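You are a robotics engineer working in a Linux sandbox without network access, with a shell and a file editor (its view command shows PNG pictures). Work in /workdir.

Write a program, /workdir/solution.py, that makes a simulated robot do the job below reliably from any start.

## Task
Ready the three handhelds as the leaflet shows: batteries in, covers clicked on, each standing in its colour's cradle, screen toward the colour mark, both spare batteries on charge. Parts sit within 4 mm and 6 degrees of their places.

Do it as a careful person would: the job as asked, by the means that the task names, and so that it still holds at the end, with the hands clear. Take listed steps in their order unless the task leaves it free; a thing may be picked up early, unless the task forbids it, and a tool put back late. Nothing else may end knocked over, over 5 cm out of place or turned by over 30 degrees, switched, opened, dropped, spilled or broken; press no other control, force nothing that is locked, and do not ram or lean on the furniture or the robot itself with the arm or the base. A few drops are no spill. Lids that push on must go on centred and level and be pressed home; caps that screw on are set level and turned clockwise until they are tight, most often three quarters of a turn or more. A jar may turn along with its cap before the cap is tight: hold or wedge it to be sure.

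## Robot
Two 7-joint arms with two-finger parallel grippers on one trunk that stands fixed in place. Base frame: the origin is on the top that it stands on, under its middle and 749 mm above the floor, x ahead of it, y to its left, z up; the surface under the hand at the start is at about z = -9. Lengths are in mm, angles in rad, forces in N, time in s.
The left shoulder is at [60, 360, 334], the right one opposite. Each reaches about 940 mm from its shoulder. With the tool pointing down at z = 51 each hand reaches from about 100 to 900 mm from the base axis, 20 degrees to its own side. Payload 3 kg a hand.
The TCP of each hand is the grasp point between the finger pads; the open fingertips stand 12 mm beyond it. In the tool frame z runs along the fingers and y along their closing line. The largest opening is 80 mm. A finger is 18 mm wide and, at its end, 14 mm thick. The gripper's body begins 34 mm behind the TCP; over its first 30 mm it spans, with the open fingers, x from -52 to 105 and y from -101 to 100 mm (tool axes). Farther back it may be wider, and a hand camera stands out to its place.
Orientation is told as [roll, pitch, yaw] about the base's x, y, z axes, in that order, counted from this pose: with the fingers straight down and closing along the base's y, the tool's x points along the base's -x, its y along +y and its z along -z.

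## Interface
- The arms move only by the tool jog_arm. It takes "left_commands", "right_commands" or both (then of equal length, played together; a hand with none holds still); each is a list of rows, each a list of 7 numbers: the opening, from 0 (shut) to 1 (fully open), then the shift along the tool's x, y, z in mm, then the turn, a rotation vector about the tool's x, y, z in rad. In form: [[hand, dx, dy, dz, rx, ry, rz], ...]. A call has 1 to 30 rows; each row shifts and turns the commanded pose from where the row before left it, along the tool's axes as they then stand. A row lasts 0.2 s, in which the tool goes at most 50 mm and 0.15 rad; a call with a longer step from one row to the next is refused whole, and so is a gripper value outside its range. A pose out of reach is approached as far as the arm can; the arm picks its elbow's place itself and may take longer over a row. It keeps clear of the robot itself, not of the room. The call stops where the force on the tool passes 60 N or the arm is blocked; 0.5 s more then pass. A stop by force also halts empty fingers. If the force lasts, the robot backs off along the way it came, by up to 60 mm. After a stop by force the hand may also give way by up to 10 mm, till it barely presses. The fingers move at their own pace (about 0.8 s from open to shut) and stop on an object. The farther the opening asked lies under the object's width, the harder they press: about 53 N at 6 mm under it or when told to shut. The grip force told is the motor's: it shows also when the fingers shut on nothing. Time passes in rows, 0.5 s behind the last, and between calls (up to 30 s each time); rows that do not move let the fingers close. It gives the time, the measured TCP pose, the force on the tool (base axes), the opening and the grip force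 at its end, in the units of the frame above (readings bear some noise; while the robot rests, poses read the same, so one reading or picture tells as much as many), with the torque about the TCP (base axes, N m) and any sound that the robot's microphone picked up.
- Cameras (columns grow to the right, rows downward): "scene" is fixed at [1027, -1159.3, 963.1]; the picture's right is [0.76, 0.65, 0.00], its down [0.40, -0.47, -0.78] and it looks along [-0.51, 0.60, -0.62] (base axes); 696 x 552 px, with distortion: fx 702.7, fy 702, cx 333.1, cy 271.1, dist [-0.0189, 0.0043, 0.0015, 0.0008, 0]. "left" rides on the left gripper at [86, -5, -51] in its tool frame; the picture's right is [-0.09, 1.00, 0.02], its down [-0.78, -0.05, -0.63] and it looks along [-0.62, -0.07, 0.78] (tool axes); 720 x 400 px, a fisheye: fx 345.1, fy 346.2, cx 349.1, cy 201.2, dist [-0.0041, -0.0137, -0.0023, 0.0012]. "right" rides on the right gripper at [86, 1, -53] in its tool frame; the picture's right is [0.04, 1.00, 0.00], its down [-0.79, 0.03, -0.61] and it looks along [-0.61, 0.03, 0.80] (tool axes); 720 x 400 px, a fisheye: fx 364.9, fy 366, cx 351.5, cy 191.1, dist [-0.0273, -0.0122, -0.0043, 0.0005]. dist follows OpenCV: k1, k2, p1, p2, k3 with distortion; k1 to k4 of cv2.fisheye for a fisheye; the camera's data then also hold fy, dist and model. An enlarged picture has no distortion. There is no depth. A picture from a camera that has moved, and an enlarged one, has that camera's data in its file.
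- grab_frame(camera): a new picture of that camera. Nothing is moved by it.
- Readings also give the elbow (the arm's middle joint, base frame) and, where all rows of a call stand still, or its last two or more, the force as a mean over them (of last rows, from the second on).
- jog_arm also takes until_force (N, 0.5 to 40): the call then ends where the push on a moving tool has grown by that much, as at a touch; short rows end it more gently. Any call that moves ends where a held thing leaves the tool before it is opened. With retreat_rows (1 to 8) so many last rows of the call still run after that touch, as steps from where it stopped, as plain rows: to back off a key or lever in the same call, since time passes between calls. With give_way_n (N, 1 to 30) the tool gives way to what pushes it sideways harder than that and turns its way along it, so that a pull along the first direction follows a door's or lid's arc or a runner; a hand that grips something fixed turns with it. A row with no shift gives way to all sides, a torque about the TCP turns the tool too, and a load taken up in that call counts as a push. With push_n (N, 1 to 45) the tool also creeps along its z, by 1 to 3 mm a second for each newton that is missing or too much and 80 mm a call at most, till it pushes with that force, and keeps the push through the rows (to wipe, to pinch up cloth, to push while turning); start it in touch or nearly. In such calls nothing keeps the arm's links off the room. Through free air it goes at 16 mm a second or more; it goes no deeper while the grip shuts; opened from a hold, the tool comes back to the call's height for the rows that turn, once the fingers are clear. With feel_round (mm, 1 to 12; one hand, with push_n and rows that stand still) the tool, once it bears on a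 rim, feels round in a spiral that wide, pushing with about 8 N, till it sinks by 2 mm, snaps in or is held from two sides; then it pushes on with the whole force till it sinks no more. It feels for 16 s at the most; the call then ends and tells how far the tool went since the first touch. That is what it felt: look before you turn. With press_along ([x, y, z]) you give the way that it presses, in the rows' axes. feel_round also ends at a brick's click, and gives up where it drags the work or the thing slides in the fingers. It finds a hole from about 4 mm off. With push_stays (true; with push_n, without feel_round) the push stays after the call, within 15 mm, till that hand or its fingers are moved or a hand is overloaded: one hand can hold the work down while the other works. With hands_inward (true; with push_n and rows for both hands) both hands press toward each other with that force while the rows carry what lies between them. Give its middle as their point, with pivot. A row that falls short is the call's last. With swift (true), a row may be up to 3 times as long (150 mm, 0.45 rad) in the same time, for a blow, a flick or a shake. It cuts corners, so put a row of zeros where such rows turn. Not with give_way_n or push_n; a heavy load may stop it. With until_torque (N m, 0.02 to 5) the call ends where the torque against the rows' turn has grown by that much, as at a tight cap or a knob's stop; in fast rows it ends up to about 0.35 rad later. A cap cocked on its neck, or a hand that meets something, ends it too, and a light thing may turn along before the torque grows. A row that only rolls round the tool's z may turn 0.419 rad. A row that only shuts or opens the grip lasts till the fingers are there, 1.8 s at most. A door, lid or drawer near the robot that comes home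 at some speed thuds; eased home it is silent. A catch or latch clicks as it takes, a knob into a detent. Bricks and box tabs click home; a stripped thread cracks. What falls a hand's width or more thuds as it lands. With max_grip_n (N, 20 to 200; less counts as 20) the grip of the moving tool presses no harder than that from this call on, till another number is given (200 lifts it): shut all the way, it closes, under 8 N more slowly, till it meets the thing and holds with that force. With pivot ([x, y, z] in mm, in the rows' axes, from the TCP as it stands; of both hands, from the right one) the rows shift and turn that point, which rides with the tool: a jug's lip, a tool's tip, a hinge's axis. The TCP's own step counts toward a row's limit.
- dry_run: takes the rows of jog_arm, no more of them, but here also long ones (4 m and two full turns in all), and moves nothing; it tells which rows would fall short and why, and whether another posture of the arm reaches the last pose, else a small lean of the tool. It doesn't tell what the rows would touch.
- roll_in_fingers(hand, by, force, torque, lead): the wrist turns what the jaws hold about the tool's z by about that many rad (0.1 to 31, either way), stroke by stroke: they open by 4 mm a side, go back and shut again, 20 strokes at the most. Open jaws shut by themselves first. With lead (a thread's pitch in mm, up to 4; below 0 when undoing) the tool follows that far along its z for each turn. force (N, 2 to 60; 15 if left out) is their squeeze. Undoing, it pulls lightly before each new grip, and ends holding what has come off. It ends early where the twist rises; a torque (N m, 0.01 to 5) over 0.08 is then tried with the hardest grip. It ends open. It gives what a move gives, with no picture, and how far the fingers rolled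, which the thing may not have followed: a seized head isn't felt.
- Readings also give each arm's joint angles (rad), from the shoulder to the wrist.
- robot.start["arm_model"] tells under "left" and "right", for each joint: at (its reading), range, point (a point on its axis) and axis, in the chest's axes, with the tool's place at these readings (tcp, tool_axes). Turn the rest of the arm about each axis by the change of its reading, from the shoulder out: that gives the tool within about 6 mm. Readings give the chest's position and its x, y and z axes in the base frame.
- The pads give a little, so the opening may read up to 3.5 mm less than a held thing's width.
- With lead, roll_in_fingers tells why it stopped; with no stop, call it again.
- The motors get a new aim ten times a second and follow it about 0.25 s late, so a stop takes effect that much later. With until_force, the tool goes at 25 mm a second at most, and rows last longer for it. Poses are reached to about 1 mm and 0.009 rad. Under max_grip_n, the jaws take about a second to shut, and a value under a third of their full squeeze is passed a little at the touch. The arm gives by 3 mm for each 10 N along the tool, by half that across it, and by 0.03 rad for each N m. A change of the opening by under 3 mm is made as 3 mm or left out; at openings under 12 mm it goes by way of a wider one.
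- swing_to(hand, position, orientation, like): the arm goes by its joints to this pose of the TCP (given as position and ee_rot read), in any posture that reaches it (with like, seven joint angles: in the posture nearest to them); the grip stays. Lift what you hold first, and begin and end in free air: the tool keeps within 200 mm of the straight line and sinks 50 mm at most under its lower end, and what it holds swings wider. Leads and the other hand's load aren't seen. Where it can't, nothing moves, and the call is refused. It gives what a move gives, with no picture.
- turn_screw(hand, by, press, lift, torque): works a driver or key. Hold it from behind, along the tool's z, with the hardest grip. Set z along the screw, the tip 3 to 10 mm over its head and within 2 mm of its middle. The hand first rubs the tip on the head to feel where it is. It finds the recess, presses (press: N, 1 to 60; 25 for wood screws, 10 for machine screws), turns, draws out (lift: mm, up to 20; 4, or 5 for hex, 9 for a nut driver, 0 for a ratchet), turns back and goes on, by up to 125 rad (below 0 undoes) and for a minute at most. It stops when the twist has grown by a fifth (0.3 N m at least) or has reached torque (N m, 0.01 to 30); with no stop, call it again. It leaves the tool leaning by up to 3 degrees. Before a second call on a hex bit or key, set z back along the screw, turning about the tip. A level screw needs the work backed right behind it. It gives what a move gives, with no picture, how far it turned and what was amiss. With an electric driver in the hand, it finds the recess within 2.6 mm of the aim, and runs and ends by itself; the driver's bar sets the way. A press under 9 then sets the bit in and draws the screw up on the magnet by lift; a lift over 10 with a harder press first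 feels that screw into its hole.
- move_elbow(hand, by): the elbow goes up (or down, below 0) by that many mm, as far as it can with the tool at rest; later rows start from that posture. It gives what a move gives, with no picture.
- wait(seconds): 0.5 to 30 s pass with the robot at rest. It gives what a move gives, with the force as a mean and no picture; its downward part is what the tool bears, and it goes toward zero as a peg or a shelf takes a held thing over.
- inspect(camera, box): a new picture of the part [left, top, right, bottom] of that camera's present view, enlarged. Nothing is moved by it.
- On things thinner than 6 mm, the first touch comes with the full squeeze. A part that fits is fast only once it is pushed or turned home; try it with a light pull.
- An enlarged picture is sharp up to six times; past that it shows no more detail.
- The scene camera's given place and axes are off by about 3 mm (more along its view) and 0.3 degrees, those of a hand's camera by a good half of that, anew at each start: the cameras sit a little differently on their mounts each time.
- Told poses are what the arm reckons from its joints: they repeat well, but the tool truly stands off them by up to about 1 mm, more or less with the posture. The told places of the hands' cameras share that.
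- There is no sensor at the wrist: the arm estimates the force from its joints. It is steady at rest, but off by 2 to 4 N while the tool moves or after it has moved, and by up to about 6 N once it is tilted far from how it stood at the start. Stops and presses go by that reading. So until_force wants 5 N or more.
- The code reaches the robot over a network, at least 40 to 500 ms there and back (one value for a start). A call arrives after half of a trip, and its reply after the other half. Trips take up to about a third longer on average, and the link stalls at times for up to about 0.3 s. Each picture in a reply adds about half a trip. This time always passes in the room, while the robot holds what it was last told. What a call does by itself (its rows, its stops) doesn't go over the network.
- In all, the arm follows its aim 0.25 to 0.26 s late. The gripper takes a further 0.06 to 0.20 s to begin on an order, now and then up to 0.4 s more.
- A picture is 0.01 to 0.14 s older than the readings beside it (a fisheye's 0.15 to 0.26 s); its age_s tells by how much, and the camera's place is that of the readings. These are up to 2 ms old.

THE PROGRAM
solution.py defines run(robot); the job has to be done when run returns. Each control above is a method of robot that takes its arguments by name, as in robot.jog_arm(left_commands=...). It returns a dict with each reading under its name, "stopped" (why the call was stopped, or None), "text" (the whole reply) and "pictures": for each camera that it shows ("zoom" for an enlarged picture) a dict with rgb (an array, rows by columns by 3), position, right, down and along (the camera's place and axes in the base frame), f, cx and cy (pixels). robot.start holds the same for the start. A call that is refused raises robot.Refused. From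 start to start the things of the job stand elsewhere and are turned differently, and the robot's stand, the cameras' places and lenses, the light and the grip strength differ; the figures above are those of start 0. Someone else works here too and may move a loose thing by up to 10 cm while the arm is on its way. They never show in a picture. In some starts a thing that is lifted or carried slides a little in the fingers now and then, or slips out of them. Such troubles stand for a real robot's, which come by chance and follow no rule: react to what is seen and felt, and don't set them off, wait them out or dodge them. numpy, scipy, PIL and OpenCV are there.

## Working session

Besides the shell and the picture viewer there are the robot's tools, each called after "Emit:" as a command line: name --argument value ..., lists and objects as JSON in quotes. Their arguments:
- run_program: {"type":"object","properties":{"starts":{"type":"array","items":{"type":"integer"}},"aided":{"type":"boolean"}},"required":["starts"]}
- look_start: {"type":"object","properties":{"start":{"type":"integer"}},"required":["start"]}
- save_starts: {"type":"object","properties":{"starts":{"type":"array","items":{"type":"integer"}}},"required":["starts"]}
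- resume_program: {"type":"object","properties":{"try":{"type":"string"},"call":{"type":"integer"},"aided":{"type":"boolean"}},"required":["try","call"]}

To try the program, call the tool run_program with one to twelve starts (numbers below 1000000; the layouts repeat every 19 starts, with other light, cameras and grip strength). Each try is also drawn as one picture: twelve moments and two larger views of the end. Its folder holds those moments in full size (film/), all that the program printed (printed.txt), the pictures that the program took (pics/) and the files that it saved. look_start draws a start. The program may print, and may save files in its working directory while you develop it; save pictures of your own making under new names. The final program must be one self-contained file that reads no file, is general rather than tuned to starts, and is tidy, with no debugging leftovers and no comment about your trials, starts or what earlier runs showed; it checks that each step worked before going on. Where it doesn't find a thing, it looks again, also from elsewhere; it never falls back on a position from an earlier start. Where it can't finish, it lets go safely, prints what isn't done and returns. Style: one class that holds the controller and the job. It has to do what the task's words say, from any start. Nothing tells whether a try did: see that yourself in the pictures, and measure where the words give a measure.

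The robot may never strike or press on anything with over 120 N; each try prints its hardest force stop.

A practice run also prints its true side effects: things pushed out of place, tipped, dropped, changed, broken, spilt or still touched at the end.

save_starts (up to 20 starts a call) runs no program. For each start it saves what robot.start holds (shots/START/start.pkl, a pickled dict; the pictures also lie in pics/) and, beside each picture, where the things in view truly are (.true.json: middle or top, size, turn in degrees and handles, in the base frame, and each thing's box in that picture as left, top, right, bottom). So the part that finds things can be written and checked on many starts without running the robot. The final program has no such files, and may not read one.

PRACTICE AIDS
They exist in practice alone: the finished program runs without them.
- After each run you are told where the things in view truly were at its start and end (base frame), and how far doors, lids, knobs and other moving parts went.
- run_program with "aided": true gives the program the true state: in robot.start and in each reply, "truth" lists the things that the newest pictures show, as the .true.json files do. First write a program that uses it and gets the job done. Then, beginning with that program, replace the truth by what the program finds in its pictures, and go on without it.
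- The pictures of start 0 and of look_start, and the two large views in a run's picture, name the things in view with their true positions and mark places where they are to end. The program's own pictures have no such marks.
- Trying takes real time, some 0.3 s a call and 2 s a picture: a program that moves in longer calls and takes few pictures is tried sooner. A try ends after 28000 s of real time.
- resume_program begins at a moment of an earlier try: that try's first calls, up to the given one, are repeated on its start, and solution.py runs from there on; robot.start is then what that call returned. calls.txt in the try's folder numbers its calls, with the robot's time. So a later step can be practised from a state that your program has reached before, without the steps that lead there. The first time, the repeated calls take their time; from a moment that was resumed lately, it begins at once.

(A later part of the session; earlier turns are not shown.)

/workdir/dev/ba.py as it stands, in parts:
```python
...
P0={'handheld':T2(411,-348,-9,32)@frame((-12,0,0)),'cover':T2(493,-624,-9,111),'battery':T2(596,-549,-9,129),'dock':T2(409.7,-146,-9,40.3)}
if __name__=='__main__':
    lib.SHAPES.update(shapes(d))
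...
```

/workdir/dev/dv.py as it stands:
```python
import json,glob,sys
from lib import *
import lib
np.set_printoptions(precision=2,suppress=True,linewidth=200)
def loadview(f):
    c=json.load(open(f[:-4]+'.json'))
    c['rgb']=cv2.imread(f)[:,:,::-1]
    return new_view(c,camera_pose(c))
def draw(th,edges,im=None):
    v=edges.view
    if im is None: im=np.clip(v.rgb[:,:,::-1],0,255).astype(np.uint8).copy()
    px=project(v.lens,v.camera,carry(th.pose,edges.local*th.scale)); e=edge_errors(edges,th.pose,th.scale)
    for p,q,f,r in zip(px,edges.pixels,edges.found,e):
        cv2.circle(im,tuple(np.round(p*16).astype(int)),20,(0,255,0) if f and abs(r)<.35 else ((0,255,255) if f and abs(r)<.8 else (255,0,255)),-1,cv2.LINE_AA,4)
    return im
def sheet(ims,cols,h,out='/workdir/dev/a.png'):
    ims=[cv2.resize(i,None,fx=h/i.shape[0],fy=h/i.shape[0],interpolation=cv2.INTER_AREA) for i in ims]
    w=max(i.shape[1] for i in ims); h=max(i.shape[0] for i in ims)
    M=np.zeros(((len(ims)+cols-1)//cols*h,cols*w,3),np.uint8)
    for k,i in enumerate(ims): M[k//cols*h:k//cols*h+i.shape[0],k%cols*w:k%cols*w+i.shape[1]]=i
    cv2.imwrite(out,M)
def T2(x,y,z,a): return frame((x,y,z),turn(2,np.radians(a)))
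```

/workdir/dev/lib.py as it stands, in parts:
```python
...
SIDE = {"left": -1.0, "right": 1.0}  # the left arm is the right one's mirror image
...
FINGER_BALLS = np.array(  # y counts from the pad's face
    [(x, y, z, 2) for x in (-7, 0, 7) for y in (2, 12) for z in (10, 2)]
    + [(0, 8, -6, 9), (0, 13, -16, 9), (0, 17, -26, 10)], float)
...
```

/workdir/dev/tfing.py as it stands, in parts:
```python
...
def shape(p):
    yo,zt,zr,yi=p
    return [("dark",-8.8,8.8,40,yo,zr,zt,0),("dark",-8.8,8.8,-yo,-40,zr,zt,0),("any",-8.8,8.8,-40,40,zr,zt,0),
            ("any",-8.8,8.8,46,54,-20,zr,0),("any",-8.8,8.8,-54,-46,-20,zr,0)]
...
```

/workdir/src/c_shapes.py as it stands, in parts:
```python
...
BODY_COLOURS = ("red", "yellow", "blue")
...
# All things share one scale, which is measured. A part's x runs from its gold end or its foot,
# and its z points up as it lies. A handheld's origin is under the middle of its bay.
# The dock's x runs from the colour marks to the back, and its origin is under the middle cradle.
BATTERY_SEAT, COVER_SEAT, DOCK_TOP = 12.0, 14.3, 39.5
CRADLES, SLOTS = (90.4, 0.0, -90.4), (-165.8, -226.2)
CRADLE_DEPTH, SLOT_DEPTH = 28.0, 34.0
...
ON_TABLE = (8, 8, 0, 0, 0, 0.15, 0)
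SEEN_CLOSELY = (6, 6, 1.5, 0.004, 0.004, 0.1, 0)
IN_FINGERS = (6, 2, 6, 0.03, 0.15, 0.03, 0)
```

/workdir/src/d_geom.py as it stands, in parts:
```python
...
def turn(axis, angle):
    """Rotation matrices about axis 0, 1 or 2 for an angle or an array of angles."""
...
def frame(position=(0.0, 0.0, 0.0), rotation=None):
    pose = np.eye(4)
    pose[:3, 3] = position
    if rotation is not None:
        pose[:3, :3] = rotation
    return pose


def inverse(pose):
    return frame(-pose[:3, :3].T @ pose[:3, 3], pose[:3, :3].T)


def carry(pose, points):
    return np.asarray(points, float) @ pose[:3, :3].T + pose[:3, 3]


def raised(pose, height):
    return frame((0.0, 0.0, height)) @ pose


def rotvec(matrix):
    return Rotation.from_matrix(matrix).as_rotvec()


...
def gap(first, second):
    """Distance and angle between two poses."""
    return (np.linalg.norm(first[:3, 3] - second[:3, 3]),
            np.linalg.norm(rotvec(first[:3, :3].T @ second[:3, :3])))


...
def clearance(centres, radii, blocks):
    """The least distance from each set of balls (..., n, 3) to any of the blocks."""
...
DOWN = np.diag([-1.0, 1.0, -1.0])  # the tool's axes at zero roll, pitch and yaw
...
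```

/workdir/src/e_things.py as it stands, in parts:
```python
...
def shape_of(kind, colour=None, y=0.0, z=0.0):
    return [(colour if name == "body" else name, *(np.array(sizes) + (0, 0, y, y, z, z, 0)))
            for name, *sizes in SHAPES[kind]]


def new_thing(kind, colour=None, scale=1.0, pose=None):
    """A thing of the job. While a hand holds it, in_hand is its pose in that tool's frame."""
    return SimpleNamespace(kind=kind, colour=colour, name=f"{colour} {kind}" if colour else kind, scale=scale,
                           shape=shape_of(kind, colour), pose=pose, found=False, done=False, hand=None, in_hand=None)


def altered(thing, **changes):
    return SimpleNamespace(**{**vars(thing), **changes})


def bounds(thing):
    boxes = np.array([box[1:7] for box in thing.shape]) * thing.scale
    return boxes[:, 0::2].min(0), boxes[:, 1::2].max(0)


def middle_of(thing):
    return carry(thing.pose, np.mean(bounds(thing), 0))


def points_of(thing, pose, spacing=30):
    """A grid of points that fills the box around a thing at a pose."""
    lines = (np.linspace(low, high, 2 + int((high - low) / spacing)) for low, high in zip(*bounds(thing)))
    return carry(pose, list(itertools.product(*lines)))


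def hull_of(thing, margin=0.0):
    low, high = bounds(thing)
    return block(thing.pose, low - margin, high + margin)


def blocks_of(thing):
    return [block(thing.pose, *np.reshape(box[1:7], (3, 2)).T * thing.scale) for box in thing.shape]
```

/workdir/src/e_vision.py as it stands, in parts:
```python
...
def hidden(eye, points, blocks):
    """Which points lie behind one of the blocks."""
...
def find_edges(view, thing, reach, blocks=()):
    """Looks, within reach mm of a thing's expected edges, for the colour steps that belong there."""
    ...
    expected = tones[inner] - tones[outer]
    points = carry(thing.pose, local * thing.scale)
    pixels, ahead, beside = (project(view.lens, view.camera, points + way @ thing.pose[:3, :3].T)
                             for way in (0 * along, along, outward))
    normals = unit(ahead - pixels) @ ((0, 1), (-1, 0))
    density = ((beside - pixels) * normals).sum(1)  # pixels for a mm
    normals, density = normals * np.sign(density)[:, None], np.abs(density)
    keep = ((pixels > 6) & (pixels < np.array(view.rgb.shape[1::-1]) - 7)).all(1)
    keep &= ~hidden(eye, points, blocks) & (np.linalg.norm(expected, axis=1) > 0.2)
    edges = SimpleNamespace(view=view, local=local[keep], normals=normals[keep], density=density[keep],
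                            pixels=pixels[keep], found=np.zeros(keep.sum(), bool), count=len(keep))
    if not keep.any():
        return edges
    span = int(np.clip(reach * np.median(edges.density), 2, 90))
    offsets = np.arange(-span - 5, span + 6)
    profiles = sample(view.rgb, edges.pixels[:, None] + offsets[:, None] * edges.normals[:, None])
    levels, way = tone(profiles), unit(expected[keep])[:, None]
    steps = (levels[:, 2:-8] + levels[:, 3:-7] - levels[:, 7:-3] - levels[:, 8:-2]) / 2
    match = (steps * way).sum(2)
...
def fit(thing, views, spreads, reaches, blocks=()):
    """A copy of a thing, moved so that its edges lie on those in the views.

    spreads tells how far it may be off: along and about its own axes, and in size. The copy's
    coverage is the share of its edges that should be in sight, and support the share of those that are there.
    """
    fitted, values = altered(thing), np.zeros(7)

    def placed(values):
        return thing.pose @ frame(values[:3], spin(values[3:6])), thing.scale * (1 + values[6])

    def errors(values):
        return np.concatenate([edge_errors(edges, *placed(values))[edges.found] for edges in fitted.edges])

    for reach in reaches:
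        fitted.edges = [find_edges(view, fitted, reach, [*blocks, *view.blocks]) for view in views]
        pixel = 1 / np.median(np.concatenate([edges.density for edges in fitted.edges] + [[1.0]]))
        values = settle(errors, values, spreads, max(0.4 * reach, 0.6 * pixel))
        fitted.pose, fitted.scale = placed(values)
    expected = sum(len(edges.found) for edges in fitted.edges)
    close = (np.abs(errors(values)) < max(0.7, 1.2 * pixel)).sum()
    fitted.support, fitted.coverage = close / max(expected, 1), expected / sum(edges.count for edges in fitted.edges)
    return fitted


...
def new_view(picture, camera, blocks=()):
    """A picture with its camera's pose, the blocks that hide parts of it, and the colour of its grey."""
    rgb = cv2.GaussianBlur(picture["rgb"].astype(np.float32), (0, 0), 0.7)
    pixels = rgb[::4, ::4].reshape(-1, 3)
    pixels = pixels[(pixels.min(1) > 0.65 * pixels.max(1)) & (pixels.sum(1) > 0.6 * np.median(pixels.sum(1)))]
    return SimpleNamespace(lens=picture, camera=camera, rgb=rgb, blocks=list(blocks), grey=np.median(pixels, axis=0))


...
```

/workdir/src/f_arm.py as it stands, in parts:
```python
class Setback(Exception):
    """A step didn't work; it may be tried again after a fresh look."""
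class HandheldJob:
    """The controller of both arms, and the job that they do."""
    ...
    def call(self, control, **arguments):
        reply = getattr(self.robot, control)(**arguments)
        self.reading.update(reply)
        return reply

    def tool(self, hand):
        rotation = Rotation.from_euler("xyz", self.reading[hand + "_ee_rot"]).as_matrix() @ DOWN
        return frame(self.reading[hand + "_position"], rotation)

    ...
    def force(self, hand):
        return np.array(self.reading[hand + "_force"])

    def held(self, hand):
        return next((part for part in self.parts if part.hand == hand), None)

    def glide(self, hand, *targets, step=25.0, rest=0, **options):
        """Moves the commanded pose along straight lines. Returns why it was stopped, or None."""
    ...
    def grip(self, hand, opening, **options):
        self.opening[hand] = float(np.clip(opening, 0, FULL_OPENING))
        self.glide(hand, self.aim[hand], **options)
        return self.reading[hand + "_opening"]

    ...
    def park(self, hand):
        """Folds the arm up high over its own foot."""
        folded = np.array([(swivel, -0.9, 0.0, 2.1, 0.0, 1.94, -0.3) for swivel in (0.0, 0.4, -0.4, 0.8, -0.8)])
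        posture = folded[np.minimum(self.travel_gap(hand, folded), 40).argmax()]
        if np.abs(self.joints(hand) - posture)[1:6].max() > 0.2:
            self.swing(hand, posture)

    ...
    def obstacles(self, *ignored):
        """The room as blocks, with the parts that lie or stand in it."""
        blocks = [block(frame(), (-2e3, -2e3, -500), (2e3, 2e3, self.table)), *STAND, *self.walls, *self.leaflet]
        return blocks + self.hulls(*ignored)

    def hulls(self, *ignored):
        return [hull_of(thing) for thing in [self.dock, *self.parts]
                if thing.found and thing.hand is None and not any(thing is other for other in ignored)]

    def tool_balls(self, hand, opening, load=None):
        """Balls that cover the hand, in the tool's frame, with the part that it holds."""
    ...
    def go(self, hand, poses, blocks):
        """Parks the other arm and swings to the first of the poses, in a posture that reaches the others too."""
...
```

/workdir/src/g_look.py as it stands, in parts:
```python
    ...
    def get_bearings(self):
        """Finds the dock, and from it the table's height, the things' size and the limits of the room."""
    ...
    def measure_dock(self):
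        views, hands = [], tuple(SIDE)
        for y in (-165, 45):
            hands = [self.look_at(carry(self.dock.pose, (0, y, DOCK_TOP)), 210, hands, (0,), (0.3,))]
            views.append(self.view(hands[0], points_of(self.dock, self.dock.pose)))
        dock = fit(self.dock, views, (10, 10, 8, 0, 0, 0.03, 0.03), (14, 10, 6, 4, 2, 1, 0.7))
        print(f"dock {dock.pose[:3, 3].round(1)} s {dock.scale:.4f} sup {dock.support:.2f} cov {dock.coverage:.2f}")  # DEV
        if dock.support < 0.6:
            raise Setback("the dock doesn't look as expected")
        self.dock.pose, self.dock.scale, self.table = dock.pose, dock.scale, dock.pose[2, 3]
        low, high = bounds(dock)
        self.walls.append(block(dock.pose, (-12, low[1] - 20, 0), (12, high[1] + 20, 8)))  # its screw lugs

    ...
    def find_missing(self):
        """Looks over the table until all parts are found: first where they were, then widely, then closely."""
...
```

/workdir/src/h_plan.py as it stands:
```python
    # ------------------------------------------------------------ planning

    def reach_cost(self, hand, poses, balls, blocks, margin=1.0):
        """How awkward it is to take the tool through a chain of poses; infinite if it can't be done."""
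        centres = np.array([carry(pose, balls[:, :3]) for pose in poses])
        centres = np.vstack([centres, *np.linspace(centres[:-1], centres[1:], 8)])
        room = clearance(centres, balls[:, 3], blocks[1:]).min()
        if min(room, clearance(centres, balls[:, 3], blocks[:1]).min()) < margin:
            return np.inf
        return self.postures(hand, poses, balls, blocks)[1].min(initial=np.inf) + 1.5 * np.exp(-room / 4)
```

```bash
cd /workdir && python3 - <<'EOF'
import re
s=open('src/a_head.py').read()
s+='''LOG = open("log.txt", "w", buffering=1); np.set_printoptions(suppress=True, linewidth=200)  # DEV
def log(*words): print(*words, file=LOG)  # DEV
'''
open('src/a_head.py','w').write(s)
s=open('src/e_vision.py').read()
s=s.replace('''    keep &= ~hidden(eye, points, blocks) & (np.linalg.norm(expected, axis=1) > 0.2)
''','''    distinct = np.linalg.norm(expected, axis=1) > 0.2
    keep &= distinct & ~hidden(eye, points, blocks)
''').replace("count=len(keep))","count=distinct.sum())")
s=s.replace("expected / sum(edges.count for edges in fitted.edges)","expected / max(sum(edges.count for edges in fitted.edges), 1)")
open('src/e_vision.py','w').write(s)
for f in ('f_arm','g_look'):
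    s=open(f'src/{f}.py').read()
    s='\n'.join(l.replace('print(','log(') if l.endswith('# DEV') else l for l in s.split('\n'))
    open(f'src/{f}.py','w').write(s)
s=open('src/g_look.py').read()
s=s.replace('''        low, high = bounds(dock)
        self.walls.append''','''        view = self.view("scene", points_of(dock, dock.pose))
        seen = fit(dock, [view], (15, 15, 10, 0, 0, 0.01, 0), (20, 14, 10, 6, 4, 2))
        log(f"scene off {(seen.pose - dock.pose)[:3, 3].round(1)} sup {seen.support:.2f} cov {seen.coverage:.2f}")  # DEV
        if seen.support > 0.6 and seen.coverage > 0.4:
            self.mount_error["scene"] = inverse(view.camera) @ dock.pose @ inverse(seen.pose) @ view.camera
        low, high = bounds(dock)
        self.walls.append''')
s+='''    def measure(self, thing, view, spreads=SEEN_CLOSELY):
        """Updates the pose of a thing from a close view. Returns whether it is there."""
        blocks = self.hulls(thing) + [hull_of(part, 1.5) for part in self.parts if part.hand and part is not thing]
        for reaches in ((5, 3, 1.5, 0.8), (14, 10, 6, 3, 1.5, 0.8)):
            seen = fit(thing, [view], spreads, reaches, blocks)
            change = inverse(thing.pose) @ seen.pose; log(f"  see {thing.name} d {change[:3, 3].round(2)} r {(1000 * rotvec(change[:3, :3])).round()} sup {seen.support:.2f} cov {seen.coverage:.2f} [{dump(thing, seen, view, spreads, blocks)}]")  # DEV
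            if seen.support > 0.7 and seen.coverage > 0.1:
                thing.pose = seen.pose
                return True
        return False

    def measure_load(self, part, view):
        """Updates how a part sits in the fingers."""
        part.pose = self.tool(part.hand) @ part.in_hand
        if not self.measure(part, view, IN_FINGERS):
            raise Setback(f"the {part.name} has shifted in the fingers")
        part.in_hand = inverse(self.tool(part.hand)) @ part.pose

    def review(self, hand, *ignored):
        """Checks that the loose parts around a hand still lie where they did."""
        view = self.view(hand)
        for part in self.parts:
            loose = part.found and not part.done and not part.hand and not any(part is other for other in ignored)
            if loose and np.linalg.norm(middle_of(part) - view.camera[:3, 3]) < 300:
                loads = [hull_of(load, 3) for load in self.parts if load.hand]
                seen = fit(part, [view], ON_TABLE, (7, 4, 2), self.hulls(part) + loads)
                if seen.coverage > 0.7 and seen.support > 0.7:
                    part.pose = seen.pose
                elif seen.coverage > 0.5 and seen.support < 0.35:
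                    log(f"  gone {part.name} sup {seen.support:.2f} cov {seen.coverage:.2f}")  # DEV
                    part.found = False
        if not all(part.found for part in self.parts):
            raise Setback("something has been moved")

'''
open('src/g_look.py','w').write(s)
s=open('src/a_head.py').read()
s+='''def dump(*data, count=[0]):  # DEV
    import pickle; count[0] += 1; thing, seen, view, spreads, blocks = data  # DEV
    lens = {**view.lens, "rgb": cv2.imencode(".jpg", view.lens["rgb"], [1, 97])[1]}  # DEV
    pickle.dump((thing, altered(seen, edges=None), altered(view, rgb=None, lens=lens), spreads, blocks), open(f"fit{count[0]:03d}.pkl", "wb")); return count[0]  # DEV
'''
open('src/a_head.py','w').write(s)
s=open('src/f_arm.py').read()
s=s.replace('''        self.reading.update(reply)
''','''        self.reading.update(reply)
        if reply["stopped"] or "sound" in reply["text"].lower(): log(f"    t={reply['clock']}", control, reply["stopped"], {k: v for k, v in reply.items() if k not in self.robot.start}, [l for l in reply["text"].splitlines() if "sound" in l.lower()])  # DEV
''')
open('src/f_arm.py','w').write(s)
s=open('src/c_shapes.py').read()
s+='''HOVER = 70.0  # the hand looks from this height before it takes or places a part

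'''
open('src/c_shapes.py','w').write(s)
s=open('src/e_things.py').read()
s+='''
def width_of(part, grasp):
    return np.ptp(points_of(part, inverse(grasp))[:, 1])


def grasp_at(x, pitch=0.0, yaw=0.0, floor=2.0):
    """A tool pose across a flat part, in the part's frame, with the fingers' lowest corner at the floor's height."""
    height = floor + 12 * np.cos(pitch) + 9 * abs(np.sin(pitch))
    return frame((x, 0, height), turn(1, pitch) @ turn(2, yaw) @ DOWN)


def level_grasps(part):
    """Grasps from straight above, at the middle, where a handheld's bay has gaps for the fingers."""
    return [grasp_at(0, 0, yaw) for yaw in (0, np.pi)]


def upright_grasps(part):
    """Slanted grasps at the top end; they leave the hand above the dock when the part stands in it."""
    end = bounds(part)[1][0]
    if part.kind == "battery":
        return [grasp_at(end - 7, pitch, floor=1.5) for pitch in (0.87, 0.7)]
    return [grasp_at(end - 23, pitch, floor=floor) for pitch, floor in ((0.87, 3), (0.75, 4), (0.62, 5))]


def carrying_grasps(part):
    """Grasps to move a part from one place on the table to another."""
    places = (48, 70, -48) if part.kind == "handheld" else (0, 16, -16)
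    return [grasp_at(x * part.scale, pitch * np.cos(yaw), yaw)
            for pitch in (0, 0.5, -0.25) for x in places for yaw in (0, np.pi)]

'''
open('src/e_things.py','w').write(s)
EOF
cat >> src/h_plan.py <<'EOF'
    def opening_for(self, part, hand, grasp):
        """The opening that keeps the fingers farthest from a part and from its neighbours."""
        width, blocks = width_of(part, grasp), self.obstacles(part)[1:]

        def room(opening):
            balls = self.tool_balls(hand, opening)[:2 * len(FINGER_BALLS)]
            return min((opening - width) / 2, clearance(carry(part.pose @ grasp, balls[:, :3]), balls[:, 3], blocks))

        return max((width + extra for extra in (16, 11, 7, 4)), key=room)

    def pick_cost(self, part, hand, grasp):
        pose, balls = part.pose @ grasp, self.tool_balls(hand, self.opening_for(part, hand, grasp))
        return self.reach_cost(hand, [raised(pose, HOVER), pose], balls, self.obstacles(part))

    def put_cost(self, part, hand, grasp, host, seat):
        """The cost of putting a part in a seat of a host; with no host, at a pose on the table."""
        pose = (host.pose @ seat if host else seat) @ grasp
        blocks = self.obstacles(part, host) + (blocks_of(host) if host else [])
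        return self.reach_cost(hand, [raised(pose, HOVER), pose], self.tool_balls(hand, width_of(part, grasp) + 6), blocks, 0.3)

    def choose(self, orders):
        """The easiest way to fill one of the orders, as order, seat, part, hand and grasp; or None."""
        load = self.held("left") or self.held("right")
        picks, best, least = {}, None, np.inf
        for order in orders:
            parts = [part for part in order.parts if part.found and not part.done and (not load or part is load)]
            holds = [(load.hand, inverse(load.in_hand))] if load else itertools.product(SIDE, order.grasps)
            order.holds = []
            for (number, (hand, grasp)), seat in itertools.product(enumerate(holds), order.seats if parts else []):
                put = self.put_cost(parts[0], hand, grasp, order.host, seat)
                if not np.isfinite(put):
                    continue
                order.holds.append((hand, grasp, put))
                for part in parts:
                    if (id(part), number) not in picks:
                        picks[id(part), number] = 0 if load else self.pick_cost(part, hand, grasp)
                    cost = put + picks[id(part), number] + np.dot(gap(part.pose, order.host.pose @ seat), (0.001, 0.1))
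                    if cost < least:
                        best, least = (order, seat, part, hand, grasp), cost
        log(f"choose cost {least:.2f}", best and (best[0].name, best[3], middle_of(best[2]).round()))  # DEV
        return best

    def make_room(self, orders):
        """Moves a part that can't be taken as it lies, or else the one that is in the way."""
        for order in orders:
            for part in order.parts if order.holds else [order.host]:
                if part is not self.dock and part.found and not part.done and self.relocate(part, order.holds):
                    return
        blocked = [middle_of(part) if order.holds else carry(order.host.pose, order.seats[0][:3, 3])
                   for order in orders for part in order.parts if part.found and not part.done]
        loose = [part for part in self.parts if part.found and not part.done]
        nearness = [(np.linalg.norm(middle_of(part) - place), part) for part in loose for place in blocked]
        for distance, part in sorted(nearness, key=lambda pair: pair[0]):
            if 1 < distance < 200 and self.relocate(part):
                return
        raise Setback("no hand gets at the parts")

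    def free_spots(self, part):
        """Poses on the bare table before the dock, the roomy and near ones first."""
        spots, blocks = [], self.obstacles(part)[1:]
        for x, y, yaw in itertools.product(range(-330, -90, 45), range(-480, 420, 45), np.arange(12) * np.pi / 6):
            pose = self.dock.pose @ frame((x, y, 0), turn(2, yaw))
            pose = frame((*pose[:2, 3], self.table), turn(2, np.arctan2(pose[1, 0], pose[0, 0])))
            room = clearance(points_of(part, pose, 20), 0, blocks)
            if room > 15:
                distance, angle = gap(part.pose, pose)
                spots.append((distance / 400 + angle / 6 + 40 / room + self.random.random() / 2, pose))
        return [pose for _, pose in sorted(spots, key=lambda pair: pair[0])]

    def relocate(self, part, next_holds=()):
        """Lays a part on a free spot where one of the holds can take it. Returns whether there was one."""
        if part.hand:
            holds = [(part.hand, inverse(part.in_hand), 0.0)]
        else:
            holds = [(hand, grasp, self.pick_cost(part, hand, grasp) + 0.15 * (rank // 2))
                     for rank, grasp in enumerate(carrying_grasps(part)) for hand in SIDE]
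            holds = sorted((hold for hold in holds if np.isfinite(hold[2])), key=lambda hold: hold[2])[:4]
        lies_at, plans = part.pose, []
        for pose in self.free_spots(part)[:400] if holds else []:
            part.pose = pose
            onward = min((self.pick_cost(part, hand, grasp) + cost for hand, grasp, cost in next_holds), default=0)
            part.pose = lies_at
            for hand, grasp, cost in holds if np.isfinite(onward) else []:
                cost += onward + self.put_cost(part, hand, grasp, None, pose) + gap(lies_at, pose)[0] / 1000
                plans += [(cost, hand, grasp, pose)] if np.isfinite(cost) else []
            if len(plans) >= 12:
                break
        if plans:
            _, hand, grasp, pose = min(plans, key=lambda plan: plan[0])
            log(f"relocate {part.name} {hand} {lies_at[:2, 3].round()} -> {pose[:2, 3].round()} cost {_:.2f}")  # DEV
            if not part.hand:
                self.pick(part, hand, grasp)
            self.lay_down(part, pose)
        return bool(plans)

EOF
cat > src/i_handle.py <<'EOF'
    # ------------------------------------------------------------ handling parts

    def lower(self, hand, goal, clear):
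        """Brings the tool down to clear mm over a pose. Returns the aim that makes up for the arm's sag there."""
        sag = np.eye(4)
        for height in (clear + 16, clear + 6, clear):
            if self.glide(hand, raised(goal, height) @ sag, rest=1, until_force=12):
                raise Setback(f"the {hand} hand met something")
            sag = inverse(self.tool(hand)) @ self.aim[hand]
            log("    lower", (self.tool(hand) - raised(goal, height))[:3, 3].round(2), (1000 * rotvec(self.tool(hand)[:3, :3] @ goal[:3, :3].T)).round())  # DEV
        return goal @ sag

    def rise(self, hand, height=HOVER):
        """Lifts the tool straight up, gently at first, and lets it come to rest."""
        self.glide(hand, *(raised(self.aim[hand], share * height) for share in (0.05, 0.15, 0.35, 1)), rest=3)

    def check_grip(self, part):
        hand, width = part.hand, width_of(part, inverse(part.in_hand))
        part.pose = self.tool(hand) @ part.in_hand
        if self.reading[hand + "_opening"] < width - 8:
            part.hand, part.found = None, False
            raise Setback(f"the {part.name} isn't in the fingers")

    def pick(self, part, hand, grasp):
        log(f"pick {part.name} {hand} t={self.reading['clock']}")  # DEV
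        self.go(hand, [raised(part.pose @ grasp, HOVER), part.pose @ grasp], self.obstacles(part))
        self.grip(hand, self.opening_for(part, hand, grasp), rest=2)
        self.review(hand, part)
        part.found = self.measure(part, self.view(hand, points_of(part, part.pose)))
        if not part.found or not np.isfinite(self.pick_cost(part, hand, grasp)):
            raise Setback(f"the {part.name} doesn't lie as expected")
        aim = self.lower(hand, part.pose @ grasp, bounds(part)[1][2])
        self.glide(hand, aim, step=3, until_force=10)
        if (self.tool(hand) - part.pose @ grasp)[2, 3] > 2.5:
            raise Setback(f"the fingers don't get down beside the {part.name}")
        opening = self.grip(hand, 0)
        log(f"    grip {opening} of {width_of(part, grasp):.1f}", (inverse(part.pose @ grasp) @ self.tool(hand))[:3, 3].round(2), self.force(hand))  # DEV
        if not -5 < opening - width_of(part, grasp) < 2:
            part.found = False
            raise Setback(f"the fingers missed the {part.name}")
        part.hand, part.in_hand = hand, inverse(self.tool(hand)) @ part.pose
        self.rise(hand)
        self.check_grip(part)

    def release(self, part):
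        hand, part.hand = part.hand, None
        part.pose = self.tool(hand) @ part.in_hand
        self.grip(hand, self.reading[hand + "_opening"] + 7)
        self.rise(hand)

    def lay_down(self, part, pose):
        hand = part.hand
        goal = pose @ inverse(part.in_hand)
        self.go(hand, [raised(goal, HOVER), goal], self.obstacles())
        self.call("wait", seconds=0.6)
        self.check_grip(part)
        self.measure_load(part, self.view(hand, points_of(part, part.pose)))
        goal = pose @ inverse(part.in_hand)
        self.glide(hand, raised(self.lower(hand, goal, 4), -1.5), step=2, until_force=8)
        self.check_grip(part)
        self.release(part)
        part.pose = pose

    def align(self, part, host, seat):
        """Looks at a held part and at its host in one picture. Returns the tool pose that seats it."""
        hand, goal = part.hand, host.pose @ seat @ inverse(part.in_hand)
        if part.kind == "handheld":  # it stands between the camera and the dock, unless the hand nods
            balls = self.tool_balls(hand, self.reading[hand + "_opening"], part)
            for nod, height in itertools.product((0.5, 0.4, 0.3), (50, 70)):
                sight = raised(goal, height) @ frame(rotation=turn(1, -nod))
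                if np.isfinite(self.reach_cost(hand, [self.aim[hand], sight], balls, self.obstacles(), 8)):
                    self.glide(hand, sight)
                    break
        self.call("wait", seconds=0.8)
        self.check_grip(part)
        around = points_of(part, host.pose @ seat)
        view = self.view(hand, np.vstack([points_of(part, part.pose), 2.5 * around - 1.5 * around.mean(0)]))
        self.measure_load(part, view)
        if not self.measure(host, view) and host is not self.dock:
            host.found = False
            raise Setback(f"the {host.name} doesn't lie as expected")
        if not np.isfinite(self.put_cost(part, hand, inverse(part.in_hand), host, seat)):
            raise Setback(f"the {part.name} can't go in as it is held")
        return host.pose @ seat @ inverse(part.in_hand)

    def insert(self, part, host, seat, depth):
        """Puts a held part into its seat, which it enters depth mm before it is home."""
        log(f"insert {part.name} t={self.reading['clock']}")  # DEV
        hand, goal = part.hand, host.pose @ seat @ inverse(part.in_hand)
        self.go(hand, [raised(goal, HOVER), goal], self.obstacles(host))
        goal = self.align(part, host, seat)
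        self.glide(hand, raised(goal, depth + 26))
        aim = self.lower(hand, goal, depth + 3)
        stop = self.glide(hand, raised(aim, -8), step=2, until_force=9)
        log("    in", stop, (self.tool(hand) - goal)[:3, 3].round(2), self.force(hand))  # DEV
        if part.kind == "cover":
            for k in range(3):
                stop = self.glide(hand, raised(self.aim[hand], -20), step=1, until_force=14)
                log("    press", stop, (self.tool(hand) - goal)[:3, 3].round(2), self.force(hand))  # DEV
            self.glide(hand, raised(aim, (self.tool(hand) - goal)[2, 3]))
        self.check_grip(part)
        self.release(part)
        part.pose = host.pose @ seat
        view = self.view(hand, points_of(part, part.pose))
        seen = fit(part, [view], IN_FINGERS, (5, 3, 1.5, 0.8), blocks_of(host))
        change = inverse(part.pose) @ seen.pose; log(f"  seated d {change[:3, 3].round(2)} r {(1000 * rotvec(change[:3, :3])).round()} sup {seen.support:.2f} cov {seen.coverage:.2f} [{dump(part, seen, view, IN_FINGERS, blocks_of(host))}]")  # DEV
        part.done = True
        if host is not self.dock:
            host.shape = host.shape + shape_of(part.kind, z=seat[2, 3] / host.scale)
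            self.parts = [other for other in self.parts if other is not part]

EOF
cat > src/j_job.py <<'EOF'
    # ------------------------------------------------------------ the job

    def steps(self):
        """The steps in their order. Each is a list of orders: a seat in a host, and the parts that may fill it."""
        scale = self.dock.scale
        handhelds = [new_thing("handheld", colour, scale) for colour in BODY_COLOURS]
        batteries = [new_thing("battery", scale=scale) for _ in range(5)]
        covers = [new_thing("cover", scale=scale) for _ in range(3)]
        self.parts = handhelds + batteries + covers
        upright, half_turn = turn(1, -np.pi / 2) @ turn(0, np.pi), frame(rotation=turn(2, np.pi))

        def order(name, parts, grasps, host, seats, depth):
            return SimpleNamespace(name=name, parts=parts, grasps=grasps(parts[0]), host=host, seats=seats, depth=depth * scale)

        def lying(height):
            return frame((0, 0, height * scale))

        def standing(part, y, depth, turned=np.eye(4)):
            foot, thickness = bounds(part)[0][0], part.shape[0][6] * scale
            return frame(np.array((0, y, DOCK_TOP - depth)) * scale) @ turned @ frame((-thickness / 2, 0, -foot), upright)

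        return [
            [order(f"the {host.name}'s battery", batteries, level_grasps, host, [lying(BATTERY_SEAT)], 10) for host in handhelds],
            [order(f"the {host.name}'s cover", covers, level_grasps, host, [lying(COVER_SEAT), lying(COVER_SEAT) @ half_turn], 8)
             for host in handhelds],
            [order(f"the {part.name} in its cradle", [part], upright_grasps, self.dock, [standing(part, y, CRADLE_DEPTH)], CRADLE_DEPTH)
             for part, y in zip(handhelds, CRADLES)],
            [order("a spare battery", batteries, upright_grasps, self.dock,
                   [standing(batteries[0], y, SLOT_DEPTH), standing(batteries[0], y, SLOT_DEPTH, half_turn)], SLOT_DEPTH) for y in SLOTS]]

    def work(self, orders):
        setbacks = 0
        while orders:
            try:
                self.find_missing()
                plan = self.choose(orders)
                if not plan:
                    self.make_room(orders)
                    continue
                order, seat, part, hand, grasp = plan
                if not part.hand:
                    self.pick(part, hand, grasp)
                self.insert(part, order.host, seat, order.depth)
                orders[:] = [other for other in orders if other is not order]
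            except Setback as setback:
                log("SETBACK", setback)  # DEV
                setbacks += 1
                if setbacks > 4:
                    raise

    def run(self):
        try:
            self.get_bearings()
            for orders in self.steps():
                self.work(orders)
        except Setback as setback:
            print("Stopped:", setback)
        for hand in SIDE:
            self.park(hand)


def run(robot):
    HandheldJob(robot).run()
EOF
dev/build.sh
```

```text
(no output)
```

Emit:
run_program --starts '[5]'

```text
start 5: the program ran to its end; ended at 319 s after 224 calls; force stops 0; side effects: pack cover is still touched; picture: runs/013_start5/film.png
truly, at the start (base frame, mm): red handheld middle [128.0, 23.0, 8.0], turned -12.0 degrees; battery middle [262.0, -308.0, 0.0], turned 77.0 degrees; yellow handheld middle [265.0, 8.0, 8.0], turned 130.0 degrees; battery middle [456.0, -416.0, 0.0], turned 154.0 degrees; blue handheld middle [296.0, -176.0, 8.0], turned -100.0 degrees; battery middle [294.0, 207.0, 0.0], turned -27.0 degrees; battery middle [511.0, -286.0, 0.0], turned -47.0 degrees; battery middle [313.0, -472.0, 0.0], turned 78.0 degrees; battery cover middle [357.0, -402.0, 1.0], turned -14.0 degrees; battery cover middle [298.0, 315.0, 1.0], turned 37.0 degrees; battery cover middle [420.0, 293.0, 1.0], turned -57.0 degrees; leaflet middle [644.0, 99.0, 137.0], turned -93.0 degrees
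truly, at the end (base frame, mm): red handheld middle [160.0, 59.0, 8.0], turned -32.0 degrees; battery middle [286.0, -176.0, 18.0], turned -100.0 degrees; yellow handheld middle [265.0, 8.0, 8.0], turned 130.0 degrees; battery middle [456.0, -416.0, 0.0], turned 154.0 degrees; blue handheld middle [296.0, -177.0, 8.0], turned -100.0 degrees; battery middle [154.0, 50.0, 17.0], turned -32.0 degrees; battery middle [313.0, -472.0, 0.0], turned 78.0 degrees; battery cover middle [357.0, -402.0, 1.0], turned -14.0 degrees; battery cover middle [280.0, -359.0, 597.0], turned -73.0 degrees; battery cover middle [274.0, 16.0, 16.0], turned -50.0 degrees
Stopped: the red handheld doesn't lie as expected
```

```bash
cd /workdir; ls runs/013_start5 | head -20; cat runs/013_start5/log.txt | cut -c1-220 | grep -v lower
```

```text
calls.txt
film
film.png
fit001.pkl
fit002.pkl
fit003.pkl
fit004.pkl
fit005.pkl
fit006.pkl
fit007.pkl
fit008.pkl
fit009.pkl
fit010.pkl
fit011.pkl
fit012.pkl
fit013.pkl
fit014.pkl
fit015.pkl
fit016.pkl
fit017.pkl
dock [427.9  26.   -5. ] s 0.966 sup 0.73 cov 1.00
tips left [-2.89  2.43  4.51] sup 1.00 cov 1.00
tips right [-1.04 -1.51 -0.24] sup 0.89 cov 1.00
dock [438.8  25.   -6. ] s 0.9683 sup 0.82 cov 0.99
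scene off [-10.7   0.7  -0.6] sup 0.98 cov 1.00
leaflet 366 [-0.86  0.05  0.5 ] [[553.0, 349.0, -6.0], [523.0, -155.0, -6.0], [727.0, 338.0, 295.0], [697.0, -166.0, 295.0]]
search scene [297. -30.  -6.]
  red handheld [129.  23.   7.] sup 0.95 cov 1.00 free True
  red handheld [128.  23.   7.] sup 0.60 cov 0.98 free False
  yellow handheld [266.   8.   7.] sup 0.91 cov 1.00 free True
  blue handheld [ 297. -176.    7.] sup 0.94 cov 1.00 free True
  blue handheld [ 275. -173.    7.] sup 0.45 cov 1.00 free False
  blue handheld [ 394. -193.    7.] sup 0.51 cov 0.46 free False
  battery [ 263. -308.   -0.] sup 0.99 cov 1.00 free True
  battery [296. 207.  -0.] sup 0.95 cov 1.00 free True
  battery [ 511. -285.   -0.] sup 0.89 cov 1.00 free True
  cover [420. 293.   1.] sup 1.00 cov 1.00 free True
  cover [300. 315.   1.] sup 0.99 cov 1.00 free True
search right [297. -30.  -6.]
  battery [295. 207.  -0.] sup 1.00 cov 0.45 free False
  battery [ 263. -308.   -0.] sup 1.00 cov 0.30 free False
search scene [ 283. -390.   -6.]
  battery [ 314. -471.   -0.] sup 0.95 cov 1.00 free True
  battery [ 264. -308.   -0.] sup 1.00 cov 0.28 free False
  cover [ 357. -401.    1.] sup 1.00 cov 0.81 free True
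  cover [ 362. -414.    1.] sup 0.47 cov 0.67 free False
search right [ 283. -390.   -6.]
  battery [ 456. -416.   -0.] sup 0.97 cov 1.00 free True
  battery [ 511. -286.   -0.] sup 0.97 cov 0.45 free False
  battery [ 263. -308.   -0.] sup 0.84 cov 0.47 free False
  battery [ 313. -471.   -0.] sup 0.97 cov 0.40 free False
choose cost 1.62 ("the blue handheld's battery", 'left', array([ 263., -308.,   -0.]))
pick battery left t=39.0
  see battery d [0.26 0.41 0.72] r [0. 1. 4.] sup 1.00 cov 1.00 [1]
    grip 33.8 of 34.9 [ 0.4   0.04 -0.06] [-1.7  1.   1.1]
insert battery t=59.2
  see battery d [-1.01  0.15  0.21] r [5. 4. 1.] sup 0.96 cov 0.63 [2]
  see blue handheld d [0.99 0.22 0.51] r [-0.  3.  3.] sup 1.00 cov 0.56 [3]
    t=72.6 jog_arm stopped in row 5 (left hand): the force on the tool changed by as much as was asked; the commanded pose now lies on the row's line, as far along as the tool got {"left joints allow a turn about the too
    in stopped in row 5 (left hand): the force on the tool changed by as much as was asked; the commanded pose now lies on the row's line, as far along as the tool got [ 0.01 -1.05  8.7 ] [-0.8  1.2  0.9]
  seated d [-0.83 -0.75  6.45] r [  0. 111.  -0.] sup 0.76 cov 1.00 [4]
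choose cost 1.71 ("the yellow handheld's battery", 'right', array([296., 207.,  -0.]))
pick battery right t=75.8
  see battery d [-0.32  0.75  0.37] r [ 0.  1. -0.] sup 1.00 cov 1.00 [5]
    grip 33.8 of 34.9 [-0.13  0.17  0.19] [-0.4  0.6  2.4]
insert battery t=97.4
  see battery d [-0.37  0.42  0.05] r [2. 5. 0.] sup 0.91 cov 0.63 [6]
  see yellow handheld d [ 1.18 -0.14  0.  ] r [ 0.  2. -1.] sup 1.00 cov 0.53 [7]
    t=110.3 jog_arm stopped in row 7 (right hand): the force on the tool changed by as much as was asked; the commanded pose now lies on the row's line, as far along as the tool got {"right joints allow a turn about the 
    in stopped in row 7 (right hand): the force on the tool changed by as much as was asked; the commanded pose now lies on the row's line, as far along as the tool got [0.3  0.99 5.8 ] [-1.5 -0.2 -0.3]
  seated d [-0.67 -0.22  6.21] r [ 4. -0. -2.] sup 0.70 cov 0.90 [8]
choose cost inf None
relocate red handheld right [127.  12.] -> [155.  51.] cost 1.18
pick red handheld right t=113.5
  see red handheld d [-0.05  1.43 -0.16] r [-0.  3. -3.] sup 0.94 cov 0.89 [9]
    grip 54.5 of 54.2 [-0.39  0.38 -0.74] [0.  1.6 1.3]
  see red handheld d [ 0.14 -0.17  0.37] r [2. 2. 6.] sup 1.00 cov 0.66 [10]
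choose cost 2.60 ("the red handheld's battery", 'right', array([ 511., -285.,   -0.]))
pick battery right t=144.8
  see battery d [-0.22 -0.83  0.52] r [ 0.  1. -2.] sup 1.00 cov 1.00 [11]
    grip 33.8 of 34.9 [-0.49  0.14  0.14] [-1.3  0.6  1.3]
insert battery t=160.7
  see battery d [-0.22  0.1  -0.07] r [-0.  6. -4.] sup 0.99 cov 0.63 [12]
  see red handheld d [-0.72 -0.41  0.13] r [ 0.  3. -3.] sup 1.00 cov 0.56 [13]
    t=171.3 jog_arm stopped in row 7 (right hand): the force on the tool changed by as much as was asked; the commanded pose now lies on the row's line, as far along as the tool got {"right joints allow a turn about the 
    in stopped in row 7 (right hand): the force on the tool changed by as much as was asked; the commanded pose now lies on the row's line, as far along as the tool got [-0.2   0.86  5.49] [-0.1  0.6  0.1]
  seated d [1.01 0.96 5.39] r [-4. -3. -1.] sup 0.90 cov 1.00 [14]
choose cost 1.41 ("the yellow handheld's cover", 'right', array([420., 293.,   1.]))
pick cover right t=174.5
  see cover d [0.33 0.54 0.23] r [ 0. -0. -1.] sup 1.00 cov 1.00 [15]
    grip 47.9 of 48.4 [-0.45  0.01 -0.75] [-0.3  0.5  2. ]
insert cover t=191.0
  see cover d [ 0.18 -0.25  0.1 ] r [-0. -0. -1.] sup 0.95 cov 0.68 [16]
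  see yellow handheld d [-0.7  -0.08  0.33] r [-1. -0. -4.] sup 0.71 cov 0.56 [17]
    t=202.4 jog_arm stopped in row 7 (right hand): the force on the tool changed by as much as was asked; the commanded pose now lies on the row's line, as far along as the tool got {"right joints allow a turn about the 
    in stopped in row 7 (right hand): the force on the tool changed by as much as was asked; the commanded pose now lies on the row's line, as far along as the tool got [0.4  0.31 3.36] [-1.1  1.   1.1]
    t=204.8 jog_arm stopped in row 9 (right hand): the force on the tool changed by as much as was asked; the commanded pose now lies on the row's line, as far along as the tool got {"right joints allow a turn about the 
    press stopped in row 9 (right hand): the force on the tool changed by as much as was asked; the commanded pose now lies on the row's line, as far along as the tool got [0.7  0.41 1.06] [-1.2  0.5  2.1]
    t=206.7 jog_arm stopped in row 7 (right hand): the force on the tool changed by as much as was asked; the commanded pose now lies on the row's line, as far along as the tool got {"right joints allow a turn about the 
    press stopped in row 7 (right hand): the force on the tool changed by as much as was asked; the commanded pose now lies on the row's line, as far along as the tool got [0.6  0.41 1.16] [-1.4  0.2  1.2]
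    t=208.5 jog_arm stopped in row 6 (right hand): the force on the tool changed by as much as was asked; the commanded pose now lies on the row's line, as far along as the tool got {"right joints allow a turn about the 
    press stopped in row 6 (right hand): the force on the tool changed by as much as was asked; the commanded pose now lies on the row's line, as far along as the tool got [0.8  0.61 1.16] [-1.1  0.8  1.4]
  seated d [0.85 0.44 1.17] r [-1.  1.  0.] sup 0.61 cov 1.00 [18]
choose cost 2.09 ("the red handheld's cover", 'right', array([300., 315.,   1.]))
pick cover right t=212.6
  see cover d [0.65 0.57 0.03] r [0. 1. 1.] sup 1.00 cov 1.00 [19]
    grip 47.9 of 48.4 [-0.63  0.04 -0.25] [-0.6  1.1  1.8]
insert cover t=228.7
  see cover d [ 1.18  0.12 -0.14] r [-1.  0.  5.] sup 0.94 cov 0.69 [20]
  see red handheld d [ 0.02  0.22 -0.11] r [ 0.  0. -4.] sup 0.64 cov 0.51 [21]
  see red handheld d [ 0.02  0.22 -0.11] r [ 0.  0. -4.] sup 0.64 cov 0.51 [22]
SETBACK the red handheld doesn't lie as expected
search scene [161.  59.   7.]
search right [161.  59.   7.]
  red handheld [161.  59.   7.] sup 0.62 cov 1.00 free True
search scene [297. -30.  -6.]
search right [297. -30.  -6.]
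search scene [ 283. -390.   -6.]
search right [ 283. -390.   -6.]
search scene [310. 330.  -6.]
  red handheld [162.  60.   7.] sup 0.87 cov 1.00 free True
  red handheld [156.  50.   7.] sup 0.51 cov 1.00 free False
choose cost 1.67 ("the red handheld's cover", 'right', array([155.,  51.,  84.]))
insert cover t=248.6
  see cover d [ 0.27 -0.05  0.22] r [ 1.  0. -0.] sup 0.90 cov 0.69 [23]
  see red handheld d [-0.77  1.15  0.25] r [ 1.  1. -2.] sup 0.65 cov 0.52 [24]
  see red handheld d [-0.77  1.15  0.26] r [ 1.  1. -2.] sup 0.65 cov 0.52 [25]
SETBACK the red handheld doesn't lie as expected
search scene [162.  60.   7.]
search right [162.  60.   7.]
  red handheld [161.  59.   7.] sup 0.66 cov 1.00 free True
search scene [297. -30.  -6.]
search right [297. -30.  -6.]
search scene [ 283. -390.   -6.]
search right [ 283. -390.   -6.]
search scene [310. 330.  -6.]
  red handheld [162.  59.   7.] sup 0.87 cov 1.00 free True
  red handheld [156.  50.   7.] sup 0.51 cov 1.00 free False
choose cost 1.73 ("the red handheld's cover", 'right', array([156.,  51.,  85.]))
insert cover t=268.7
  see cover d [-0.18  0.2  -0.09] r [-2. -0.  0.] sup 0.94 cov 0.69 [26]
  see red handheld d [-0.91  1.21  0.15] r [ 0.  1. -2.] sup 0.65 cov 0.52 [27]
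  see red handheld d [-0.92  1.21  0.15] r [ 0.  1. -2.] sup 0.65 cov 0.52 [28]
SETBACK the red handheld doesn't lie as expected
search scene [162.  59.   7.]
search right [162.  59.   7.]
  red handheld [161.  59.   7.] sup 0.65 cov 1.00 free True
search scene [297. -30.  -6.]
search right [297. -30.  -6.]
search scene [ 283. -390.   -6.]
search right [ 283. -390.   -6.]
search scene [310. 330.  -6.]
  red handheld [162.  60.   7.] sup 0.88 cov 1.00 free True
  red handheld [156.  50.   7.] sup 0.52 cov 1.00 free False
choose cost 1.68 ("the red handheld's cover", 'right', array([156.,  50.,  85.]))
insert cover t=289.1
  see cover d [ 0.06 -0.23 -0.01] r [2. 1. 0.] sup 0.95 cov 0.70 [29]
  see red handheld d [-0.74  1.05  0.16] r [ 0.  1. -2.] sup 0.65 cov 0.52 [30]
  see red handheld d [-0.74  1.05  0.16] r [ 0.  1. -2.] sup 0.65 cov 0.52 [31]
SETBACK the red handheld doesn't lie as expected
search scene [162.  60.   7.]
search right [162.  60.   7.]
  red handheld [161.  59.   7.] sup 0.65 cov 1.00 free True
search scene [297. -30.  -6.]
search right [297. -30.  -6.]
search scene [ 283. -390.   -6.]
search right [ 283. -390.   -6.]
search scene [310. 330.  -6.]
  red handheld [162.  60.   7.] sup 0.88 cov 1.00 free True
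  red handheld [156.  50.   7.] sup 0.52 cov 1.00 free False
choose cost 1.71 ("the red handheld's cover", 'right', array([156.,  50.,  85.]))
insert cover t=308.5
  see cover d [ 0.06 -0.19  0.12] r [ 0. -1. -0.] sup 0.94 cov 0.68 [32]
  see red handheld d [-0.8   1.12  0.27] r [ 0.  1. -2.] sup 0.65 cov 0.53 [33]
  see red handheld d [-0.81  1.11  0.27] r [ 0.  1. -2.] sup 0.64 cov 0.52 [34]
SETBACK the red handheld doesn't lie as expected
```

```bash
cd /workdir; grep -n "t=204.8\|t=110.3" runs/013_start5/log.txt; grep -i "sound\|click" runs/013_start5/log.txt | head -3; grep lower runs/013_start5/log.txt | head -18; tail -3 runs/013_start5/calls.txt | cut -c1-300; cat > dev/fits.py <<'EOF'
import pickle,sys,os
os.chdir('/tmp'); sys.path.insert(0,'/workdir/dev')
from dv import *
def load(run,n):
    thing,seen,view,spreads,blocks=pickle.load(open(glob.glob(f'/workdir/runs/{run}*/fit{n:03d}.pkl')[0],'rb'))
    lens={**view.lens,'rgb':cv2.imdecode(view.lens['rgb'],1)}
    return thing,seen,new_view(lens,view.camera,view.blocks),spreads,blocks
if __name__=='__main__':
    ims=[]; run=None
    for a in sys.argv[3:]:
        if '_' in a: run=a+'/'; continue
        thing,seen,view,spreads,blocks=load(run[:-1]+'/../'+run[:-1] if 0 else run[:-2]+'['+run[-2]+']' if 0 else run[:-1],int(a))
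        im=draw(seen,find_edges(view,seen,.8,[*blocks,*view.blocks])); cv2.putText(im,run+a,(5,25),0,.8,(0,255,255),2); ims.append(im)
    sheet(ims,int(sys.argv[1]),int(sys.argv[2]))
EOF
sed -i "s#glob.glob(f'/workdir/runs/{run}\*/fit{n:03d}.pkl')\[0\]#f'/workdir/runs/{run}/fit{n:03d}.pkl'#; s#load(run\[:-1\]+.*,int(a))#load(run[:-1],int(a))#" dev/fits.py; python3 dev/fits.py 4 480 013_start5 3 4 8 14 17 18 20 21
```

```text
61:    t=110.3 jog_arm stopped in row 7 (right hand): the force on the tool changed by as much as was asked; the commanded pose now lies on the row's line, as far along as the tool got {"right joints allow a turn about the tool's z of": [5.585, -1.745], 'stopped in row 7 (right hand)': "the force on the tool changed by as much as was asked; the commanded pose now lies on the row's line, as far along as the tool got"} []
107:    t=204.8 jog_arm stopped in row 9 (right hand): the force on the tool changed by as much as was asked; the commanded pose now lies on the row's line, as far along as the tool got {"right joints allow a turn about the tool's z of": [2.618, -4.887], 'stopped in row 9 (right hand)': "the force on the tool changed by as much as was asked; the commanded pose now lies on the row's line, as far along as the tool got"} []
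    lower [ 0.18 -0.33 -0.21] [ 1.  3. -2.]
    lower [0.28 0.57 0.29] [ 1. -6. -4.]
    lower [-0.52  0.17  0.09] [1. 3. 7.]
    lower [0.71 0.25 0.02] [-1. -3.  2.]
    lower [-0.49  0.25 -0.08] [1. 6. 2.]
    lower [-0.39 -0.05  0.32] [-1. -3. -7.]
    lower [ 0.11 -0.2  -0.36] [-3. -3.  3.]
    lower [-0.09 -0.    0.24] [ 1.  5. -6.]
    lower [-0.19  0.1   0.24] [-0. -3.  3.]
    lower [-0.   -0.41  0.11] [ 3.  3. -2.]
    lower [-0.1  -0.41  0.21] [ 1. -5.  7.]
    lower [-0.    0.79 -0.39] [ 1. -5. -2.]
    lower [ 0.27 -0.24 -0.07] [6. 3. 3.]
    lower [0.07 0.16 0.33] [-4. -3. -6.]
    lower [-0.13 -0.64 -0.17] [-4. -3.  3.]
    lower [-0.39  0.31  0.01] [ 2. -1. -3.]
    lower [ 0.31 -0.39 -0.09] [-3. -1.  7.]
    lower [0.21 0.71 0.21] [-2. -1. -2.]
222 314.6 s inspect
223 316.9 s swing_to
224 318.9 s swing_to
```

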